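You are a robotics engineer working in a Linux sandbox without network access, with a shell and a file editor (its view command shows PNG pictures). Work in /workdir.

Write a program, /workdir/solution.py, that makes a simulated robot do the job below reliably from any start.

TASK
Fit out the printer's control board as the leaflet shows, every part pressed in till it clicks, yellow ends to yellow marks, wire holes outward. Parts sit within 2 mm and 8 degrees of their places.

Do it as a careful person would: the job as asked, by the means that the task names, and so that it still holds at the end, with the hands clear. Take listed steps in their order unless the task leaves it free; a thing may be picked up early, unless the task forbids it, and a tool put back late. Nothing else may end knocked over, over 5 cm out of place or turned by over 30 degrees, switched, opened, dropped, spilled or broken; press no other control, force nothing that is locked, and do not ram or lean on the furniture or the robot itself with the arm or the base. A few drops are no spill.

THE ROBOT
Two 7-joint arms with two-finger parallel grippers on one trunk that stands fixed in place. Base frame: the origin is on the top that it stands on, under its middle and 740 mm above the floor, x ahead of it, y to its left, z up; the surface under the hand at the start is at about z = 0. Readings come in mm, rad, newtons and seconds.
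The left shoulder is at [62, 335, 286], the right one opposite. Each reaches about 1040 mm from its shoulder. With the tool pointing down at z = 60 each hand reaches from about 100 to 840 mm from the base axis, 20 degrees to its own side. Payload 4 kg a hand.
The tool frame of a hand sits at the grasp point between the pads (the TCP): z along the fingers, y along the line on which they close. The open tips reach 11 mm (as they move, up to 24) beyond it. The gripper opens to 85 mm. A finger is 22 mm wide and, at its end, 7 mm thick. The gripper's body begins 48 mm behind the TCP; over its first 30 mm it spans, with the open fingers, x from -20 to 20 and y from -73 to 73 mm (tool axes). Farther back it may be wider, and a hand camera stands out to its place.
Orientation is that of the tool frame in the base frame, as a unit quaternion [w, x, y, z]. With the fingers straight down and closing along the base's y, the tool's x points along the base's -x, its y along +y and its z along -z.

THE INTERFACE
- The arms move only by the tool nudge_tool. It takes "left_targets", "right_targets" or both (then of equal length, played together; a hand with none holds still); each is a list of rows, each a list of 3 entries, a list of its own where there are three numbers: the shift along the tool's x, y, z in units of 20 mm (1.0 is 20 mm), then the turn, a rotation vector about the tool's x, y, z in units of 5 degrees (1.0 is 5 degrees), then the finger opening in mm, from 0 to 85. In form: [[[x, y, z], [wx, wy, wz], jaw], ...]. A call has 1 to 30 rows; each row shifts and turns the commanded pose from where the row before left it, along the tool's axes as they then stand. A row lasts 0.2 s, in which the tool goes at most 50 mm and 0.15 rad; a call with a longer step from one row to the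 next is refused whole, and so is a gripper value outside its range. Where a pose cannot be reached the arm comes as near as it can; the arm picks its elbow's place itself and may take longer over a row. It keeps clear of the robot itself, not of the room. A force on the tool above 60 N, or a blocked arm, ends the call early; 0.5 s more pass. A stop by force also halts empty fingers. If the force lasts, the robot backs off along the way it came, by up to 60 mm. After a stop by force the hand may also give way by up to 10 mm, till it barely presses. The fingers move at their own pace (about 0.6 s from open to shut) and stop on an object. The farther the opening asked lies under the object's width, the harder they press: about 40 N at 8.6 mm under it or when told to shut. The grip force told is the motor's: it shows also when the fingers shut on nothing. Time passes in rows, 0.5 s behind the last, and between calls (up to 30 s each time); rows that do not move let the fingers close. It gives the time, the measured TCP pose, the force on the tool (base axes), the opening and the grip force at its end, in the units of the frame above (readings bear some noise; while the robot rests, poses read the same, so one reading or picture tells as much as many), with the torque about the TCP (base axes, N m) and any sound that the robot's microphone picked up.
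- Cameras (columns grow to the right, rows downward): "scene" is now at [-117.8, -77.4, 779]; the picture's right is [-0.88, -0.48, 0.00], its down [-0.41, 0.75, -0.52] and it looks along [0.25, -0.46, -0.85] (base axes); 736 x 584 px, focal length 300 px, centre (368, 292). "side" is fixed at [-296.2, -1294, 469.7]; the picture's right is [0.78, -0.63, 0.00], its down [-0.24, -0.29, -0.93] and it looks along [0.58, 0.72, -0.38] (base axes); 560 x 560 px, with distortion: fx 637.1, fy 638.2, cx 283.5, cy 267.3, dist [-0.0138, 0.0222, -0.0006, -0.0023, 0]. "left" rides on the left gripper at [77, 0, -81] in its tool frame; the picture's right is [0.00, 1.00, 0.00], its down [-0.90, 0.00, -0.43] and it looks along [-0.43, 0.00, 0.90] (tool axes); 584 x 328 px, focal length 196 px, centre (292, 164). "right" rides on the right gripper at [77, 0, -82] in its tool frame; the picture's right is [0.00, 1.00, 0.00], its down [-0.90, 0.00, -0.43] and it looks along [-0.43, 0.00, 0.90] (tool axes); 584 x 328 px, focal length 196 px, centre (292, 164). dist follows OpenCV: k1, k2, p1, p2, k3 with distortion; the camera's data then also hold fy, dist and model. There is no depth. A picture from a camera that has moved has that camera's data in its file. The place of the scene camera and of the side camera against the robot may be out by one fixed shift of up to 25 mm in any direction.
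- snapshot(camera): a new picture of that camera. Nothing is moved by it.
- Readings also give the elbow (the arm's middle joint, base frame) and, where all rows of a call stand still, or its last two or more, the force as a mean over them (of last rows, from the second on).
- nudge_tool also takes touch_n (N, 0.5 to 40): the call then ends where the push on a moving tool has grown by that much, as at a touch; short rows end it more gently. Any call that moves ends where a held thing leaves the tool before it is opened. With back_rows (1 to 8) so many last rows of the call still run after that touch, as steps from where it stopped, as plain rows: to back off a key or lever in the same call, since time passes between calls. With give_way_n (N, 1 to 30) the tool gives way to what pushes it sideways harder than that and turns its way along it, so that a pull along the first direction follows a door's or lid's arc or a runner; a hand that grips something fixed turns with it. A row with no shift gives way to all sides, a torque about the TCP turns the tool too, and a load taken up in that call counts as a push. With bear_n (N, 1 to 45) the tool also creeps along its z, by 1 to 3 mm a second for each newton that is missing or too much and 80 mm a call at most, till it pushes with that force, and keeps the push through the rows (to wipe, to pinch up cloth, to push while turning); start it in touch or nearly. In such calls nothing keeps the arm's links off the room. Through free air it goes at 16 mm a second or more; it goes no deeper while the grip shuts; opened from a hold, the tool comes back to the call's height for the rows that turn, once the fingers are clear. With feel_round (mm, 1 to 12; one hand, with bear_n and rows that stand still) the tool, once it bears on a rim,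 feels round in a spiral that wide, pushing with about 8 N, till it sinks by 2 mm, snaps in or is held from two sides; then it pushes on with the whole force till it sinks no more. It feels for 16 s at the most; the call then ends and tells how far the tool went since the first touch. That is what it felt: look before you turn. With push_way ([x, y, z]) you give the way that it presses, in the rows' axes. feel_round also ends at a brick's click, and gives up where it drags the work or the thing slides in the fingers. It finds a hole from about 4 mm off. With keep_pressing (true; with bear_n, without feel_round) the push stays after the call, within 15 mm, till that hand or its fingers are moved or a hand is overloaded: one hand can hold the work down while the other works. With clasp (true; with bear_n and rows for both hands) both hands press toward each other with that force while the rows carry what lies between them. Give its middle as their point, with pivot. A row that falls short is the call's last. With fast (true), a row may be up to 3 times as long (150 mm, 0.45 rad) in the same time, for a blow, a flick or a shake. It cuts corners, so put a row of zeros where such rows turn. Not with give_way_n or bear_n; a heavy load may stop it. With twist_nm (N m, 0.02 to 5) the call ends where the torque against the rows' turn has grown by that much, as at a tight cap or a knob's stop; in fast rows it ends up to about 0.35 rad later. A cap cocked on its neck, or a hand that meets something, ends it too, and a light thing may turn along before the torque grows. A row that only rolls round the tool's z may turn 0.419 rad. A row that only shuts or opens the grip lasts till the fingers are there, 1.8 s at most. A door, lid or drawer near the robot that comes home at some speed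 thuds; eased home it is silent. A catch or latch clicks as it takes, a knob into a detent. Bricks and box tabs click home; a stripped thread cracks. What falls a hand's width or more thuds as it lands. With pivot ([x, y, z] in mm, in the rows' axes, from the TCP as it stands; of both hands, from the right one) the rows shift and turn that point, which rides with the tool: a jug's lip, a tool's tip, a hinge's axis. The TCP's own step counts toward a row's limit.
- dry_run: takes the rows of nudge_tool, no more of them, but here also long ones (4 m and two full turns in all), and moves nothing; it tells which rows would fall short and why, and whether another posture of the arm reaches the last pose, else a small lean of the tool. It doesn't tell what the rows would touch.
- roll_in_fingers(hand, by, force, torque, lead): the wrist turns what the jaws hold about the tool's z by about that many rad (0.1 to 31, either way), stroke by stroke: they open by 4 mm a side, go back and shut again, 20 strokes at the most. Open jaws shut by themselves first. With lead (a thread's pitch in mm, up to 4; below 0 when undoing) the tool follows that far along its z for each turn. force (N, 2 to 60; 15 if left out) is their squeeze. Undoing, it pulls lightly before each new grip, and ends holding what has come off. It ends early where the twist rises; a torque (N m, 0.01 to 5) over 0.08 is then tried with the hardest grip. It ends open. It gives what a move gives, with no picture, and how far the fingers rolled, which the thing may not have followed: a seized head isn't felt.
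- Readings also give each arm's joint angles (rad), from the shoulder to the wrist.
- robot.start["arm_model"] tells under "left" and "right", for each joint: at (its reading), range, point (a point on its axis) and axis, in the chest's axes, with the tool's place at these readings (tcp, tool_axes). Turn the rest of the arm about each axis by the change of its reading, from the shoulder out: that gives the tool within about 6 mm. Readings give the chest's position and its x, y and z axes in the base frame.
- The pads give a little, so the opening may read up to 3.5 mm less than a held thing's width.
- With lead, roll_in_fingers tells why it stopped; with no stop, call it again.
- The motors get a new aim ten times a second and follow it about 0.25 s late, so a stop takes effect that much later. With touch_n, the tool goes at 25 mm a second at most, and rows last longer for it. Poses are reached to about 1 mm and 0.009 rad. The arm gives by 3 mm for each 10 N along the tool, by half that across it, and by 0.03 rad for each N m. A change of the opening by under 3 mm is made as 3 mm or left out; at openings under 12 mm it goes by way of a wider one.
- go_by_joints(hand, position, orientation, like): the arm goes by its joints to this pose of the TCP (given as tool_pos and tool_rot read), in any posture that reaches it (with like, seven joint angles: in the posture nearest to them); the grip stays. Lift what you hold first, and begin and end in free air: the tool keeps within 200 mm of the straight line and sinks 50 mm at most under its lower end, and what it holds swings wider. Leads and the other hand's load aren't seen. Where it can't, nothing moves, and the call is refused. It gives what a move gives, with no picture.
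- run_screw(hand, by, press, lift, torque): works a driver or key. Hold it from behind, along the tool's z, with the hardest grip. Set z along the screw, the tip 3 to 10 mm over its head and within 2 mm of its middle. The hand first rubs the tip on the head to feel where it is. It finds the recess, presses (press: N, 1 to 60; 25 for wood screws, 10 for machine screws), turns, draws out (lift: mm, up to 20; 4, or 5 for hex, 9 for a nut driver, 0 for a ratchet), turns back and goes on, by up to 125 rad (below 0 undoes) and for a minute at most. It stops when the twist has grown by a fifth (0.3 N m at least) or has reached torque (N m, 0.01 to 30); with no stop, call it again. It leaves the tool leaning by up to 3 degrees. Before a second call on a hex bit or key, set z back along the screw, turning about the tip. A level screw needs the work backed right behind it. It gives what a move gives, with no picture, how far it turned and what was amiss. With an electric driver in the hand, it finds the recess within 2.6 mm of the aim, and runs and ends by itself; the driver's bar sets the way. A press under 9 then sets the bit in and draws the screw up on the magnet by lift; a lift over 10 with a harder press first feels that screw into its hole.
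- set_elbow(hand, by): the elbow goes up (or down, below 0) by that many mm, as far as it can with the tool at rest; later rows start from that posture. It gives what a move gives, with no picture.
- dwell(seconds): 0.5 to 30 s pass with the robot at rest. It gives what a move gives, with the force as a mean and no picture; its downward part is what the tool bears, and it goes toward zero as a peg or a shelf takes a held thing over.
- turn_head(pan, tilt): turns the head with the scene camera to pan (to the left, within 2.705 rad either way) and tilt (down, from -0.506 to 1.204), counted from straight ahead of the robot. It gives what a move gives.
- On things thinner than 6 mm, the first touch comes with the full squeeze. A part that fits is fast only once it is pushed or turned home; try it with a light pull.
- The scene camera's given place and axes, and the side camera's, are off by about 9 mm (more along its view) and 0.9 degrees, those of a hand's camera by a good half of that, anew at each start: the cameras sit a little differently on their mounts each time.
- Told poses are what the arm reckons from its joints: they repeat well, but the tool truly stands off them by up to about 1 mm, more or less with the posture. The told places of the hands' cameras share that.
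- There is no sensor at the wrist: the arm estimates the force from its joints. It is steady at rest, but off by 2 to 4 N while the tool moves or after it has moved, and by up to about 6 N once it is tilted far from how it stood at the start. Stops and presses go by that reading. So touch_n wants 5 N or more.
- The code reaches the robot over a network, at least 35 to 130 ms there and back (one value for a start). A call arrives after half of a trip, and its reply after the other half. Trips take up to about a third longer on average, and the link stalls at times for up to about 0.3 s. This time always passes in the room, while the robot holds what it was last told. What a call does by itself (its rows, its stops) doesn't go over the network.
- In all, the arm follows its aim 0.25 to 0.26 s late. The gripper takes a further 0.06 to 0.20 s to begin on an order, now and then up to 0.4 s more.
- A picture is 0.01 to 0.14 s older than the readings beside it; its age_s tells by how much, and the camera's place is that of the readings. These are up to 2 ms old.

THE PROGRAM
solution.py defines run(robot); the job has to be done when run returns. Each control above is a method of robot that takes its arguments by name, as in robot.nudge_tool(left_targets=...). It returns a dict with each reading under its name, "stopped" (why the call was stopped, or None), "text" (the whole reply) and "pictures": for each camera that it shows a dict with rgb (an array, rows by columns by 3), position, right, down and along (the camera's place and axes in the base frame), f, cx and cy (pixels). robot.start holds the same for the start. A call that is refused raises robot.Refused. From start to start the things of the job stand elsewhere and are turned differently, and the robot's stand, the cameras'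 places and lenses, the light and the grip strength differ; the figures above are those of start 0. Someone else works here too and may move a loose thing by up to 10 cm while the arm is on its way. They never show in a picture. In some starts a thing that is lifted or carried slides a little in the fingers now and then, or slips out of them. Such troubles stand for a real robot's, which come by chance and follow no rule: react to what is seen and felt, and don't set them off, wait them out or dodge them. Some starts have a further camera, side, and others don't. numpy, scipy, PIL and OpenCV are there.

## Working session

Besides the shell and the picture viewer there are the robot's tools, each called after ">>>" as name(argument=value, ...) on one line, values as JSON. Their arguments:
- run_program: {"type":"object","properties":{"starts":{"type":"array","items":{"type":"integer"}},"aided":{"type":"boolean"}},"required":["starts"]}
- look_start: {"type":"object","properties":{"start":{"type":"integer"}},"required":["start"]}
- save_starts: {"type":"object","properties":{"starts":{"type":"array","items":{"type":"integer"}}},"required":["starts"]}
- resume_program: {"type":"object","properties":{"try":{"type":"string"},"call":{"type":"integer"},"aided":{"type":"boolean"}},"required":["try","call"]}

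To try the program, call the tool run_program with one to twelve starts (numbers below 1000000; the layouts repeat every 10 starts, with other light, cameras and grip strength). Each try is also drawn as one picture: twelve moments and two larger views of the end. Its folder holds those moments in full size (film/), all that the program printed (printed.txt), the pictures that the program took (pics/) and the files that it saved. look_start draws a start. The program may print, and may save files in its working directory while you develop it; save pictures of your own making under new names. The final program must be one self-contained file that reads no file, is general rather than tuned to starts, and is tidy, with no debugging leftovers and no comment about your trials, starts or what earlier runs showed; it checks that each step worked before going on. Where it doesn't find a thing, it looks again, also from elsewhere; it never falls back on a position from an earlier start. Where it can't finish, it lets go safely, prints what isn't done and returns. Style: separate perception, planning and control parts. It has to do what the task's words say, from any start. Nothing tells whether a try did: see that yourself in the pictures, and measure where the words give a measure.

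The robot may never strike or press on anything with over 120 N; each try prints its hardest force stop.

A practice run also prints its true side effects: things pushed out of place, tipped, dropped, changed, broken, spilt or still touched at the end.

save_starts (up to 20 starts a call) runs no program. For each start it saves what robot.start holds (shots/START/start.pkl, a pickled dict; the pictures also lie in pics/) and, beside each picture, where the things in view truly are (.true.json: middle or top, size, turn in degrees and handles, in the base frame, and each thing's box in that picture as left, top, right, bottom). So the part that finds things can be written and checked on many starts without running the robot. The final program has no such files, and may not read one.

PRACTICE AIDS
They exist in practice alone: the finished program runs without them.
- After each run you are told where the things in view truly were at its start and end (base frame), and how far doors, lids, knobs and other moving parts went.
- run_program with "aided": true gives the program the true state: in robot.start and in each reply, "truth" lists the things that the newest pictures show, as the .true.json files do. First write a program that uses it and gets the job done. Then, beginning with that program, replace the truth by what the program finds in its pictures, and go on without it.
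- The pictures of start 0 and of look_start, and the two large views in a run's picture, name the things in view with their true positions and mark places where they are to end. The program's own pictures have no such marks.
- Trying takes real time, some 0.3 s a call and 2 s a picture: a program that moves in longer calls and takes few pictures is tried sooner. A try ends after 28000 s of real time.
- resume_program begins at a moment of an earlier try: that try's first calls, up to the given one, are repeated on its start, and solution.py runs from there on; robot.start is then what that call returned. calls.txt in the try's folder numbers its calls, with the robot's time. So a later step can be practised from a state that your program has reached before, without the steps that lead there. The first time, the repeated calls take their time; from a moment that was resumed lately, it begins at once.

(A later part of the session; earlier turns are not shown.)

```bash
cd /workdir && grep -n "MOVE\|REC\|LOST\|!!!" runs/033_start53/log.txt | sed -n '/RELAY/,$p' | cut -c1-230 | head -70
```

```text
987: MOVE d106_plan RELAY relay [ 105.8 -207.6    7.7] right h0 tilt 34>34 cost 6.8 [4. 4.] [ 380. -135.] 1.9s pad [-3.4 -0.  23.6]
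1015: MOVE d110_plan RELAY relay [ 379.2 -139.     7.8] right h0 tilt 54>36 cost 1.9 [3.8 2.3] SEAT 0.1s pad [-3.8  0.  25.6]
1042:!!! RELAY: the right hand lost its part
1070:  LOST [  77.2 -449.3    9. ]
1082:  REC d114_rec [154, 155]  [  16.4 -346.7   21.3] up [-0.1  0.   1. ] [('relay', 0.74, 2887), ('relay', 0.74, 2933), ('relay', 0.71, 2951)] 0.7s TRUE radio module d[ 45.6 148.7 -13.3] yaw-70.0 tilt0
1122:  REC d115_rec [162, 164]  [  17.6 -348.4   18.5] up [0. 0. 1.] [('relay', 0.75, 2949), ('relay', 0.74, 2954), ('relay', 0.72, 2975)] 0.8s TRUE radio module d[ 44.4 150.4 -10.5] yaw-70.0 tilt0
1144:  REC d116_rec [168, 170]  [  16.3 -313.6   23.8] up [ 0.3 -0.   1. ] [('relay', 0.74, 3209), ('relay', 0.72, 3254), ('relay', 0.72, 3255)] 0.9s TRUE radio module d[ 45.7 115.6 -15.8] yaw-70.0 tilt0
1157:  REC d117_rec [174, 175]  [  16.1 -347.4   21.2] up [0.1 0.1 1. ] [('relay', 0.72, 2951), ('relay', 0.74, 2954), ('relay', 0.71, 3067)] 0.8s TRUE radio module d[ 45.9 149.4 -13.2] yaw-70.0 tilt0
1188:  REC d118_rec [178, 179, 180]  [  20.9 -305.2   10.1] up [1.  0.  0.2] [('relay', 0.71, 3194), ('relay', 0.72, 3218), ('relay', 0.71, 3277)] 1.5s TRUE radio module d[ 41.1 107.2  -2.1] yaw-70.0 tilt0
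1201:  REC d119_rec [182, 184, 185]  [  17.5 -348.7   20.3] up [-0.2  0.   1. ] [('relay', 0.75, 3424), ('relay', 0.73, 3441), ('relay', 0.69, 3459)] 1.4s TRUE radio module d[ 44.5 150.7 -12.3] yaw-70.0 tilt0
1225:  REC d120_rec [188, 190]  [  16.6 -312.5   20.6] up [ 1.  -0.   0.3] [('relay', 0.74, 3154), ('relay', 0.75, 3159), ('relay', 0.71, 3221)] 1.0s TRUE radio module d[ 45.4 114.5 -12.6] yaw-70.0 tilt0
1248:  REC d121_rec [193, 195]  [  15.  -346.    21.5] up [0.1 0.1 1. ] [('relay', 0.73, 3250), ('relay', 0.72, 3325), ('relay', 0.73, 3353)] 1.0s TRUE radio module d[ 47.  148.  -13.5] yaw-70.0 tilt0
1269:  REC d122_rec [198, 200]  [  17.  -311.9   19.7] up [ 1.  -0.   0.2] [('relay', 0.73, 3132), ('relay', 0.74, 3149), ('relay', 0.71, 3191)] 0.9s TRUE radio module d[ 45.  113.9 -11.7] yaw-70.0 tilt0
1292:  REC d123_rec [203, 205]  [  15.7 -347.    21.6] up [0.1 0.1 1. ] [('relay', 0.73, 3300), ('relay', 0.73, 3319), ('relay', 0.72, 3371)] 1.0s TRUE radio module d[ 46.3 149.  -13.6] yaw-70.0 tilt0
1305:  REC d124_rec [208, 210]  [  16.8 -312.5   21.6] up [0.1 0.  1. ] [('relay', 0.73, 3216), ('relay', 0.7, 3267), ('relay', 0.71, 3290)] 0.9s TRUE radio module d[ 45.2 114.5 -13.6] yaw-70.0 tilt0
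1316:  REC d125_rec [213, 215]  [  15.5 -346.5   21.7] up [0. 0. 1.] [('relay', 0.74, 3249), ('relay', 0.74, 3257), ('relay', 0.73, 3310)] 0.9s TRUE radio module d[ 46.5 148.5 -13.7] yaw-70.0 tilt0
1342:  REC d126_rec [218, 220]  [  15.7 -313.9   23.2] up [-0.  0.  1.] [('relay', 0.73, 3101), ('relay', 0.73, 3137), ('relay', 0.69, 3276)] 0.7s TRUE radio module d[ 46.3 115.9 -15.2] yaw-70.0 tilt0
1355:  REC d127_rec [224, 225]  [  14.8 -346.    21.2] up [0.2 0.1 1. ] [('relay', 0.72, 3171), ('relay', 0.72, 3211), ('relay', 0.73, 3228)] 0.9s TRUE radio module d[ 47.2 148.  -13.2] yaw-70.0 tilt0
1374:  REC d128_rec [228, 230]  [  16.9 -311.8   19.7] up [ 1.  -0.   0.3] [('relay', 0.74, 3070), ('relay', 0.74, 3124), ('relay', 0.71, 3173)] 0.8s TRUE radio module d[ 45.1 113.8 -11.7] yaw-70.0 tilt0
1399:  REC d129_rec [233, 235]  [  15.4 -346.2   22.2] up [0.1 0.1 1. ] [('relay', 0.71, 3355), ('relay', 0.7, 3418), ('relay', 0.71, 3426)] 0.9s TRUE radio module d[ 46.6 148.2 -14.2] yaw-70.0 tilt0
1412:  REC d130_rec [238, 240]  [  16.5 -312.5   22.2] up [0.1 0.  1. ] [('relay', 0.73, 3291), ('relay', 0.72, 3291), ('relay', 0.72, 3313)] 0.8s TRUE radio module d[ 45.5 114.5 -14.2] yaw-70.0 tilt0
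1423:  REC d131_rec [243, 245]  [  16.  -347.2   20.7] up [0. 0. 1.] [('relay', 0.73, 3082), ('relay', 0.73, 3104), ('relay', 0.71, 3148)] 0.8s TRUE radio module d[ 46.  149.2 -12.7] yaw-70.0 tilt0
1443:  REC d132_rec [248, 250]  [  17.1 -311.3   19.3] up [ 1.  -0.   0.2] [('relay', 0.74, 3103), ('relay', 0.74, 3138), ('relay', 0.71, 3196)] 0.9s TRUE radio module d[ 44.9 113.3 -11.3] yaw-70.0 tilt0
1466:  REC d133_rec [253, 255]  [  16.1 -346.2   21.3] up [1.  0.  0.3] [('relay', 0.73, 2989), ('relay', 0.73, 2997), ('relay', 0.74, 2997)] 0.9s TRUE radio module d[ 45.9 148.2 -13.3] yaw-70.0 tilt0
1483:  REC d134_rec [258, 260]  [  15.9 -312.6   21.7] up [-0.2  0.1  1. ] [('relay', 0.73, 3089), ('relay', 0.72, 3103), ('relay', 0.69, 3267)] 0.8s TRUE radio module d[ 46.1 114.6 -13.7] yaw-70.0 tilt0
1506:  REC d135_rec [263, 265]  [  15.2 -346.3   22.2] up [0.1 0.1 1. ] [('relay', 0.72, 3256), ('relay', 0.74, 3270), ('relay', 0.7, 3332)] 0.9s TRUE radio module d[ 46.8 148.3 -14.2] yaw-70.0 tilt0
1526:  REC d136_rec [268, 270]  [  16.9 -312.    22.8] up [0.2 0.  1. ] [('relay', 0.73, 3199), ('relay', 0.72, 3219), ('relay', 0.69, 3319)] 0.7s TRUE radio module d[ 45.1 114.  -14.8] yaw-70.0 tilt0
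1548:  REC d137_rec [273, 275]  [  16.  -347.2   21.5] up [0.1 0.  1. ] [('relay', 0.73, 3465), ('relay', 0.71, 3513), ('relay', 0.71, 3534)] 1.0s TRUE radio module d[ 46.  149.2 -13.5] yaw-70.0 tilt0
1561:  REC d138_rec [278, 279, 280]  [  17.8 -311.4   19.2] up [ 0.3 -0.   1. ] [('relay', 0.71, 3270), ('relay', 0.65, 3312), ('relay', 0.68, 3363)] 1.0s TRUE radio module d[ 44.2 113.4 -11.2] yaw-70.0 tilt0
1575:  REC d139_rec [283, 285]  [  17.1 -347.4   19.9] up [-0.1  0.   1. ] [('relay', 0.72, 3252), ('relay', 0.69, 3287), ('relay', 0.69, 3297)] 0.9s TRUE radio module d[ 44.9 149.4 -11.9] yaw-70.0 tilt0
1586:  REC d140_rec [288, 290]  [  16.4 -312.6   21. ] up [-0.1  0.   1. ] [('relay', 0.7, 3283), ('relay', 0.71, 3298), ('relay', 0.71, 3312)] 1.0s TRUE radio module d[ 45.6 114.6 -13. ] yaw-70.0 tilt0
1597:  REC d141_rec [293, 295]  [  14.9 -345.8   22.2] up [0.1 0.1 1. ] [('relay', 0.71, 3356), ('relay', 0.7, 3434), ('relay', 0.68, 3504)] 0.9s TRUE radio module d[ 47.1 147.8 -14.2] yaw-70.0 tilt0
1636:  REC d142_rec [304, 305]  [  16.7 -346.9   19.9] up [0.9 0.  0.3] [('relay', 0.7, 2625), ('relay', 0.7, 2631), ('relay', 0.7, 2643)] 0.8s TRUE radio module d[ 45.3 148.9 -11.9] yaw-70.0 tilt0
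1655:  REC d143_rec [308, 310]  [  17.1 -311.8   19.8] up [ 1.  -0.   0.2] [('relay', 0.72, 3184), ('relay', 0.73, 3209), ('relay', 0.71, 3221)] 1.4s TRUE radio module d[ 44.9 113.8 -11.8] yaw-70.0 tilt0
1677:  REC d144_rec [313, 315]  [  15.3 -345.8   22.2] up [0.9 0.  0.3] [('relay', 0.71, 3145), ('relay', 0.73, 3156), ('relay', 0.69, 3232)] 1.0s TRUE radio module d[ 46.7 147.8 -14.2] yaw-70.0 tilt0
1703:  REC d145_rec [324, 325]  [  16.3 -346.7   18.4] up [0.2 0.  1. ] [('relay', 0.71, 3171), ('relay', 0.71, 3173), ('relay', 0.69, 3187)] 0.7s TRUE radio module d[ 45.7 148.7 -10.4] yaw-70.0 tilt0
1714:  REC d146_rec [328, 329, 330]  [  20.7 -305.6   10.2] up [1.  0.  0.2] [('relay', 0.66, 3319), ('relay', 0.66, 3392), ('relay', 0.64, 3437)] 1.5s TRUE radio module d[ 41.3 107.6  -2.2] yaw-70.0 tilt0
1725:  REC d147_rec [332, 334, 335]  [  17.5 -348.3   20.1] up [-0.2  0.   1. ] [('relay', 0.72, 3099), ('relay', 0.68, 3105), ('relay', 0.7, 3145)] 1.6s TRUE radio module d[ 44.5 150.3 -12.1] yaw-70.0 tilt0
1736:  REC d148_rec [338, 340]  [  18.3 -309.6   23.4] up [ 1.  -0.  -0.2] [('relay', 0.71, 3363), ('relay', 0.71, 3383), ('relay', 0.66, 3492)] 0.9s TRUE radio module d[ 43.7 111.6 -15.4] yaw-70.0 tilt0
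1747:  REC d149_rec [343, 345]  [  14.5 -345.2   22.8] up [0.2 0.1 1. ] [('relay', 0.7, 3352), ('relay', 0.71, 3353), ('relay', 0.71, 3384)] 0.9s TRUE radio module d[ 47.5 147.2 -14.8] yaw-70.0 tilt0
1776:  REC d150_rec [352, 354]  [  16.8 -347.6   18. ] up [0.1 0.  1. ] [('relay', 0.72, 3283), ('relay', 0.72, 3300), ('relay', 0.73, 3353)] 1.0s TRUE radio module d[ 45.2 149.6 -10. ] yaw-70.0 tilt0
1802:  REC d151_rec [358, 360]  [  17.4 -311.1   17.2] up [ 1.  -0.   0.3] [('relay', 0.71, 3262), ('relay', 0.71, 3277), ('relay', 0.72, 3289)] 0.9s TRUE radio module d[ 44.6 113.1  -9.2] yaw-70.0 tilt0
1816:  REC d152_rec [363, 365]  [  16.8 -347.8   19.7] up [-0.  0.  1.] [('relay', 0.72, 3290), ('relay', 0.72, 3330), ('relay', 0.7, 3333)] 0.9s TRUE radio module d[ 45.2 149.8 -11.7] yaw-70.0 tilt0
1837:  REC d153_rec [368, 370]  [  17.4 -311.1   20.4] up [0. 0. 1.] [('relay', 0.72, 3240), ('relay', 0.69, 3329), ('relay', 0.67, 3382)] 0.7s TRUE radio module d[ 44.6 113.1 -12.4] yaw-70.0 tilt0
1858:  REC d154_rec [373, 375]  [  16.4 -347.6   19.8] up [0.1 0.  1. ] [('relay', 0.71, 3382), ('relay', 0.69, 3390), ('relay', 0.69, 3472)] 0.9s TRUE radio module d[ 45.6 149.6 -11.8] yaw-70.0 tilt0
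1871:  REC d155_rec [378, 380]  [  16.2 -313.8   20.9] up [1.  0.  0.2] [('relay', 0.71, 3197), ('relay', 0.71, 3239), ('relay', 0.7, 3270)] 0.9s TRUE radio module d[ 45.8 115.8 -12.9] yaw-70.0 tilt0
1884:  REC d156_rec [384, 385]  [  16.3 -347.5   20.2] up [1.  0.  0.3] [('relay', 0.71, 3204), ('relay', 0.72, 3216), ('relay', 0.71, 3217)] 0.8s TRUE radio module d[ 45.7 149.5 -12.2] yaw-70.0 tilt0
1897:  REC d157_rec [388, 390]  [  16.9 -312.7   21.4] up [0. 0. 1.] [('relay', 0.72, 3182), ('relay', 0.71, 3193), ('relay', 0.64, 3384)] 0.9s TRUE radio module d[ 45.1 114.7 -13.4] yaw-70.0 tilt0
1908:  REC d158_rec [393, 395]  [  16.8 -347.8   20.9] up [-0.2  0.   1. ] [('relay', 0.72, 3235), ('relay', 0.71, 3239), ('relay', 0.68, 3351)] 0.9s TRUE radio module d[ 45.2 149.8 -12.9] yaw-70.0 tilt0
1933:  REC d159_rec [398, 399, 400]  [  21.7 -303.7    9.8] up [1.  0.  0.2] [('relay', 0.69, 3287), ('relay', 0.69, 3352), ('relay', 0.68, 3371)] 1.6s TRUE radio module d[ 40.3 105.7  -1.8] yaw-70.0 tilt0
1954:  REC d160_rec [402, 404, 405]  [  16.6 -347.1   19.5] up [0.1 0.  1. ] [('relay', 0.7, 3150), ('relay', 0.69, 3232), ('relay', 0.67, 3255)] 1.5s TRUE radio module d[ 45.4 149.1 -11.5] yaw-70.0 tilt0
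1972:  REC d161_rec [408, 410]  [  15.8 -313.2   23.3] up [-0.1  0.   1. ] [('relay', 0.71, 3139), ('relay', 0.71, 3186), ('relay', 0.72, 3196)] 0.8s TRUE radio module d[ 46.2 115.2 -15.3] yaw-70.0 tilt0
1994:  REC d162_rec [414, 415]  [  14.5 -346.    22.4] up [0.2 0.1 1. ] [('relay', 0.7, 3210), ('relay', 0.72, 3291), ('relay', 0.7, 3291)] 1.0s TRUE radio module d[ 47.5 148.  -14.4] yaw-70.0 tilt0
2007:  REC d163_rec [418, 420]  [  17.7 -311.5   19.3] up [-0.2  0.   1. ] [('relay', 0.7, 3223), ('relay', 0.68, 3282), ('relay', 0.65, 3352)] 0.8s TRUE radio module d[ 44.3 113.5 -11.3] yaw-70.0 tilt0
2018:  REC d164_rec [423, 425]  [  17.  -348.2   21.2] up [-0.2  0.   1. ] [('relay', 0.71, 3324), ('relay', 0.7, 3350), ('relay', 0.67, 3413)] 1.0s TRUE radio module d[ 45.  150.2 -13.2] yaw-70.0 tilt0
2031:  REC d165_rec [428, 430]  [  15.5 -313.8   22.6] up [-0.1  0.   1. ] [('relay', 0.69, 3349), ('relay', 0.7, 3349), ('relay', 0.7, 3375)] 0.9s TRUE radio module d[ 46.5 115.8 -14.6] yaw-70.0 tilt0
2044:  REC d166_rec [434, 435]  [  14.5 -345.7   23.1] up [0.2 0.1 1. ] [('relay', 0.69, 3157), ('relay', 0.68, 3248), ('relay', 0.67, 3265)] 0.7s TRUE radio module d[ 47.5 147.7 -15.1] yaw-70.0 tilt0
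2058:  REC d167_rec [437, 440]  [  17.9 -350.9   18.9] up [-0.1  0.   1. ] [('relay', 0.64, 2567), ('relay', 0.58, 2597), ('relay', 0.6, 2629)] 0.7s TRUE radio module d[ 44.1 152.9 -10.9] yaw-70.0 tilt0
2084: MOVE rough d168_shift unread part [  15. -346.    9.] right tilt 60 w 21.5 cost 6.6 [ 380. -164.] 2.1s TRUE radio module d[ 47. 148.  -1.] yaw-70.0 tilt0
2102:!!! RELAY: the fingers closed beside the unread part
2108:!!! Not fitted: RELAY (relay), RADIO (radio module), FAN (narrow terminal block), HOT END (narrow terminal block), BED (wide terminal block), POWER (wide terminal block), FANS (fan bridge)
2109:!!! Traceback (most recent call last):
2120:!!! real 5 troubles 3340s cpu 396s sim 3382s views 445 calls 1762 mem 348
```

```bash
cd /workdir && wc -l src/* && cat build.sh && ls runs | tail -15
```

```text
    94 src/a_base.py
   115 src/b_shapes.py
   200 src/b_things.py
   243 src/c_fit.py
    93 src/d_camera.py
   226 src/e_scene.py
   380 src/e_things.py
   440 src/f_plan.py
   130 src/g_grasp.py
   450 src/g_moves.py
   101 src/g_views.py
   301 src/h_control.py
   328 src/i_scout.py
   370 src/j_work.py
  3471 total
#!/bin/bash
# build.sh [dev]
cd /workdir; cat src/*.py > solution.py
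if [ "$1" = dev ]; then echo -e "\n\nexec(open('/workdir/dev/hook.py').read())" >> solution.py; fi
python3 -m py_compile solution.py && wc -l solution.py
032_start47
032_start48
032_start59
033_start50
033_start51
033_start52
033_start53
033_start54
033_start55
033_start56
033_start57
033_start58
033_start60
033_start69
033_start79
```

```bash
cd /workdir && cat src/i_scout.py
```

```text
# ======================================================================================
# Control: looking over the bench
# ======================================================================================

STRIP = 200.0


class Scout:
    """Leads the hand cameras over the bench and keeps the account of what lies there."""

    def __init__(self, crew, bench, head_picture):
        self.crew, self.bench, self.top = crew, bench, TopMap()
        eye, along = np.array(head_picture['position']), np.array(head_picture['along'])
        self.middle = float(np.clip(eye[1] - along[1] * eye[2] / min(along[2], -0.3), -700, 700))
        self.main = 'right' if self.middle < 0 else 'left'
        self.lost_at, self.blind = [], set()

    def survey(self):
        """Finds the board, the holders, the furniture and the parts that show from above."""
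        hand, bench, strips = self.main, self.bench, {}
        self.crew.arms[hand].open_to(85)
        ways = np.sign(self.middle - self.crew.arms[hand].tool[1, 3]) * np.array([-2, -1, 0, 1, 2, 3, 4, 5, -3, -4, -5])
        for count, y in enumerate(self.middle + STRIP * ways):
            strips[y] = self._overhead(hand, 240, y, 330) if abs(y) < 1050 else None
            if count >= 4 and strips[y] or count == 4:
                bench.board = find_board([view for view in strips.values() if view])
                if bench.board is not None:
                    break
        else:
            raise Trouble('the board was not found')
        self.middle = bench.board[1, 3]
        for y in np.r_[min(strips) - STRIP * np.arange(1, 4), max(strips) + STRIP * np.arange(1, 4)]:
            if abs(y - self.middle) < WORK_SPAN + 40:
                strips[y] = self._overhead(hand, 240, y, 330)
        if not self.calibrate(hand):
            raise Trouble(f'the {hand} camera could not be brought over the board')
        views = [self.crew.arms[hand].camera.revised(view) for view in strips.values() if view]
        bench.holders, bench.furniture = find_holders(views), Solids()
        for view in views:
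            self.top.add_survey(view)
            self.note(view)
        self._outline_furniture()
        bench.parts = [part for part in bench.parts if self._in_work_area(part.centre)]

    def _outline_furniture(self):
        self.bench.furniture = self.top.furniture(replace(self.bench, parts=[part for part in self.bench.parts if part.long]).clutter())

    def calibrate(self, hand):
        """Finds out, from views of the board, how a hand's camera sits on its mount. Tells whether that is known."""
        bench, camera = self.bench, self.crew.arms[hand].camera
        if camera.calibrated or hand in self.blind:
            return camera.calibrated
        first = not self.crew.arms[other_hand(hand)].camera.calibrated
        views = list(itertools.islice(self._views(hand, bench.board[:3, 3], 175, WIDE_RAYS, by_turn=True), 6))
        if len(views) < 2:
            self.blind.add(hand)
            return False
        for _ in range(4):
            before = camera.mount
            camera.mount, board, camera.blur = calibrate(bench.board_shape(), views, bench.board, 20 if first else 1)
            bench.board = board if first else bench.board
            views = [camera.revised(view) for view in views]
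            if max(apart(before, camera.mount)) < 1:
                break
        camera.calibrated = True
        return True

    def _overhead(self, hand, x, y, height):
        arm = self.crew.arms[hand]
        for tool in itertools.islice(overhead_poses(self.crew.motion(hand, True), arm.camera.mount, arm.tool, x, y, height), 3):
            with contextlib.suppress(NoWay):
                self.crew.go(hand, tool)
                return self.crew.look(hand)
        return None

    def _views(self, hand, target, depth, rays, part=None, by_turn=False):
        """Views of a point from ever new sides; of a part whose pose is known, toward its telling side."""
        arm = self.crew.arms[hand]
        arm.open_to(85)
        vantages = Vantages(self.crew.motion(hand, True), arm.camera.mount,
                            self.bench.clutter(part) + self.bench.furniture, target, depth, rays)
        for _ in range(14):
            facing = part.pose[:3, 0 if part.kind in TERMINALS else 2] if part and part.kind else None
            tool = vantages.next(arm.tool, by_turn, facing)
            if tool is None:
                return
            try:
                self.crew.go(hand, tool)
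            except NoWay:
                vantages.taken.pop()
            else:
                yield self.crew.look(hand)

    def _any_views(self, target, depth, rays, part=None):
        """Views by the main hand, and where that has none by the other."""
        for hand in (self.main, other_hand(self.main)):
            if self.calibrate(hand):
                yield from self._views(hand, target, depth, rays, part)

    def _in_work_area(self, point):
        return (-65 < point[0] < 560 and abs(point[1] - self.middle) < WORK_SPAN + 40
                and self.bench.furniture.clearance(np.r_[point, 0])[()] > -15)

    def _trued_up(self, view, point):
        place = apply(inverse(self.bench.board), point) * (1, 1, 0)
        return trued_up(view, self.bench.board_shape(), self.bench.board, place)

    def note(self, view, strays=False):
        """Enters the parts that a view shows anew and strikes out those that are gone.

        Gives the view's blobs; with `strays` also those on the board, which are not entered.
        """
        bench, bare = self.bench, bare_top(view)
        self.top.add(view, bare)
        bench.spots = self.top.spots(self.middle)
        eye = view.camera[:3, 3]
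        read = self._cover(view, [part for part in bench.loose() if part.kind])
        blobs = find_blobs(view, bare, bench.holders, bench.board_shape(), bench.board, read, strays)
        blobs = [blob for blob in blobs if self._in_work_area(blob.pose[:3, 3]) and unit(eye - blob.pose[:3, 3])[2] > 0.5]
        plain = bare | is_pink(view.rgb)
        for part in bench.loose():
            corners = part.solids().corners()
            mask = cover(view, corners)
            own = [blob for blob in blobs if blob.share_in(mask) > 0.3]
            if not own and view.shows(corners.reshape(-1, 3)).all() and plain[mask].mean() > 0.95:
                self.lose(part)
                continue
            nearest = min(own, key=lambda blob: np.linalg.norm(blob.pose[:3, 3] - part.centre), default=None)
            if nearest and not part.kind and not part.checked and nearest.whole and nearest.distance < part.distance - 20:
                part.take(nearest)
        self._enter([blob for blob in blobs if blob.pose[2, 3] < BOARD_HEIGHT], view)
        return blobs

    @staticmethod
    def _cover(view, parts):
        return cover(view, [corners for part in parts for corners in part.solids().corners(1.5 * part.long)], 3)

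    def _enter(self, blobs, view):
        known = self._cover(view, self.bench.loose())
        self.bench.parts += [Part().take(blob) for blob in blobs if blob.share_in(known) < 0.3]

    def lose(self, part):
        if part in self.bench.parts:
            self.bench.parts.remove(part)
            self.lost_at.append(part.centre)

    def inspect(self, part):
        """Reads the kind and pose of a part, and of those close to it, from near by."""
        part.forget()
        bench, views, seen = self.bench, [], []
        stray = bench.beside_board(part.centre, 60 if part.long else 1)
        rays = WIDE_RAYS + ((-0.45, -0.35), (0.45, -0.35)) if part.long else NEAR_RAYS
        for view in self._any_views(part.centre, 165 if part.long else 105, rays, part):
            views.append(self._trued_up(view, part.centre) if stray else view)
            seen.append(self.note(views[-1], stray))
            if part not in bench.parts:
                return
            if len(seen) in (3, 5, 7) and (self._read(part, seen) or len(seen) == (7 if part.kind else 5)):
                break
        else:
            self._read(part, seen)
        part.checked = True
        self._outline_furniture()
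        if part.kind:
            seen = [self.note(view, stray) for view in views]
        elif part.centre[2] > BOARD_HEIGHT or len(self._blobs_of(part, seen)) < 2:
            bench.parts.remove(part)
        for other in bench.loose():
            if other in bench.parts and not other.kind and not other.checked and other.solids().clearance(np.r_[part.centre, 0], 99)[()] < 45:
                other.checked = self._read(other, seen)

    @staticmethod
    def _blobs_of(part, seen):
        def off(blob):
            sight = unit(blob.pose[:3, 3] - blob.view.camera[:3, 3])
            return np.linalg.norm(np.cross(blob.pose[:3, 3] - part.centre, sight))
        near = [[blob for blob in blobs if off(blob) < (70 if part.long else 18)] for blobs in seen]
        rank = (lambda blob: -len(blob.pixels) * blob.hues[ORANGE]) if part.long else off
        return sorted((min(blobs, key=rank) for blobs in near if blobs), key=lambda blob: not blob.whole)

    def _read(self, part, seen):
        """Sets the part's kind and pose if the views allow; tells whether they leave no doubt."""
        bench, blobs = self.bench, self._blobs_of(part, seen)
        if len(blobs) < 2:
            return False
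        likeness = {kind: np.mean([blob.likeness(kind) for blob in blobs]) for kind in KINDS}
        small = [kind for kind in KINDS if kind is not BRIDGE]
        kinds = [kind for kind in small if likeness[kind] > max(0.4, max(map(likeness.get, small)) - 0.25)]
        if likeness[BRIDGE] > 0.4 and max(blob.size[1] for blob in blobs) > LONGEST_SMALL_PART:
            kinds = [BRIDGE]
        if not kinds:
            return False
        leaning = bool(bench.clutter(part).clearance(np.r_[crossing(blobs), 0])[()] < 15) and not part.long
        levels = [0.0] + [HOLDER.high[0, 2], BOARD_HEIGHT + PLATE.high[0, 2], BOARD_HEIGHT] * leaning
        readings = recognise(blobs, kinds, levels, leaning, bench.scenery(part))
        if readings[0].explained < (0.6 if part.long else GOOD_READING) and not leaning:
            others = recognise(blobs, kinds, levels, True, bench.scenery(part))
            readings = (max(readings, others, key=lambda found: found[0].explained) if part.long
                        else sorted(readings + others, key=lambda reading: reading.cost))
        best = readings[0]
        in_sight = np.mean([blob.view.shows(apply(best.pose, best.kind.hull)).mean() for blob in blobs])
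        if best.explained < FAIR_READING or in_sight < 0.35:
            return False
        part.kind, part.pose, part.likeness = best.kind, best.pose, likeness
        alike, sure = [best.pose], best.explained > GOOD_READING and len(blobs) > 2
        if best.kind in TERMINALS:
            alike.append(best.pose @ turn(EZ, 180))
            evidence = sum(hole_evidence(best.kind, best.pose, blob.view) for blob in blobs)
            part.pose, sure = alike[evidence < 0], sure and abs(evidence) > 0.8
        rivals = [r for r in readings if r.kind is not best.kind or not any(same_pose(best.kind, r.pose, at) for at in alike)]
        part.sure = sure and all(r.cost > 1.04 * best.cost for r in rivals)
        bench.parts = [other for other in bench.parts if other is part or other.seat or not part.fills_place_of(other)]
        return part.sure

    def find(self, kind):
        """A loose part of this kind whose pose is known; failing that, an unread one that looks like it."""
        searches = self._searches(kind)
        for _ in range(120):
            ready = [part for part in self.bench.loose() if part.checked and part.kind is kind]
            likely = [part for part in self.bench.loose() if not part.checked and (
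                part.kind is kind if part.kind else part.likeness[kind] > max(0.45, max(part.likeness.values()) - 0.2))]
            unread = [part for part in self.bench.loose() if not part.kind and not part.long
                      and part.likeness[kind] > max(0.75, max(part.likeness.values()) - 0.1)
                      and sum(move is None or move.rough for move in part.failures) < 3]
            least = min((len(part.failures) for part in likely), default=np.inf)
            if any(len(part.failures) <= least + 1 for part in ready):
                return min(reversed(ready), key=lambda part: len(part.failures))
            if likely:
                self.inspect(max(likely, key=lambda part: part.likeness[kind] - len(part.failures)))
            elif unread:
                return unread[0]
            elif not next(searches, False):
                break
        raise NotFound(f'no {kind.name} was found')

    def _searches(self, kind):
        """Ever wider looks for a part that is missing."""
        points = []
        while self.lost_at:
            points.append(np.r_[self.lost_at.pop()[:2], 10])
            for view in itertools.islice(self._any_views(points[-1], 220, WIDE_RAYS), 2):
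                self.note(view)
                yield True
            if self.bench.beside_board(points[-1], 40):
                yield from self._search_board(kind)
        yield from self._search_gaps()
        for part in self.bench.loose():
            part.distance = np.inf
        for y in self.middle + 150 * np.array([0, -1, -2, -3, 1, 2, 3]):
            view = self._overhead(self.main, 220, y, 250)
            if view:
                self.note(view)
                yield True

        def promise(part):
            near = any(part.solids().clearance(np.r_[point, 0], 999)[()] < 80 for point in points)
            return part.likeness[kind] + 0.5 * near - part.checked
        suspects = sorted(self.bench.loose(), key=promise, reverse=True)
        yield from self._search_among(suspects[:3])
        yield from self._search_board(kind)
        yield from self._search_edges()
        yield from self._search_among(suspects[3:])

    def _search_among(self, parts):
        """Reads these parts, since one of them may have been taken for something else, or hide a second one."""
        for part in parts:
            if part in self.bench.parts:
                self.inspect(part)
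                yield True

    def _search_gaps(self):
        """Looks where the top has not been seen bare."""
        tried = [arm.chain.column[0] for arm in self.crew.arms.values()] + [HEAD_POST[0]]
        for _ in range(10):
            cells = self.top.unexplained(self.middle, self.bench.clutter() + self.bench.furniture)
            cells = cells[ball_gaps(np.c_[cells, np.zeros(len(cells))][:, None], np.array(tried)) > 8]
            if not len(cells):
                return
            tried.append(np.r_[cells[np.abs(cells[:, 1] - self.middle).argmin()], 30])
            for view in itertools.islice(self._any_views(tried[-1][:3], 190, WIDE_RAYS), 1):
                self.note(view)
                yield True

    def _search_board(self, kind):
        """Looks for a part that lies on the board."""
        for y in (-50, 50):
            middle = apply(self.bench.board, (0, y, 0))
            for view in itertools.islice(self._any_views(middle, 150, WIDE_RAYS), 2):
                view = self._trued_up(view, middle)
                self._enter([blob for blob in self.note(view, True) if blob.likeness(kind) > 0.65], view)
                yield True

    def _search_edges(self):
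        """Looks round the board from near by."""
        for x, y in ((-85, -70), (-85, 70), (0, 120), (85, 70), (85, -70), (0, -120)):
            target = apply(self.bench.board, (x, y, 8 - BOARD_HEIGHT))
            for view in itertools.islice(self._any_views(target, 140, WIDE_RAYS), 2):
                self.note(view)
                yield True

    def check_seats(self, parts):
        """Looks whether these parts sit rightly in their seats; one that doesn't counts as loose again."""
        middle = np.mean([part.centre for part in parts], axis=0)
        spread = max(np.linalg.norm(part.centre - middle) + part.kind.body.radius for part in parts)
        views = list(itertools.islice(self._any_views(middle, 95 + 0.7 * spread, WIDE_RAYS, parts[0]), 2))
        for part in parts:
            part.checked = True
            if not self._sits(part, views):
                near = itertools.islice(self._any_views(part.centre, 165 if part.long else 100, NEAR_RAYS, part), 3)
                if not self._sits(part, list(near), True):
                    print(f'{part.seat.label}: the {part.kind.name} does not sit rightly')
                    part.forget()

    def _sits(self, part, views, if_unclear=False):
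        views = [self._trued_up(view, part.centre) for view in views if view.shows(part.centre[None]).all()]
        if not views:
            return if_unclear
        planned, others = read_in_seat(part.kind, part.pose, views, self.bench.scenery(part))
        off = [r for r in others if not same_pose(part.kind, r.pose, part.pose, 1.8, 7)]
        if part.kind in TERMINALS:
            off = [r for r in off if r.pose[:3, 0] @ part.pose[:3, 0] > 0]
            if sum(hole_evidence(part.kind, part.pose, view) for view in views) < (-0.8 if if_unclear else 0.5):
                return False
        if if_unclear:
            return planned.explained > 0.15 and all(r.cost > 0.8 * planned.cost for r in off)
        return planned.explained > FAIR_READING and all(r.cost > 0.92 * planned.cost for r in off)
```

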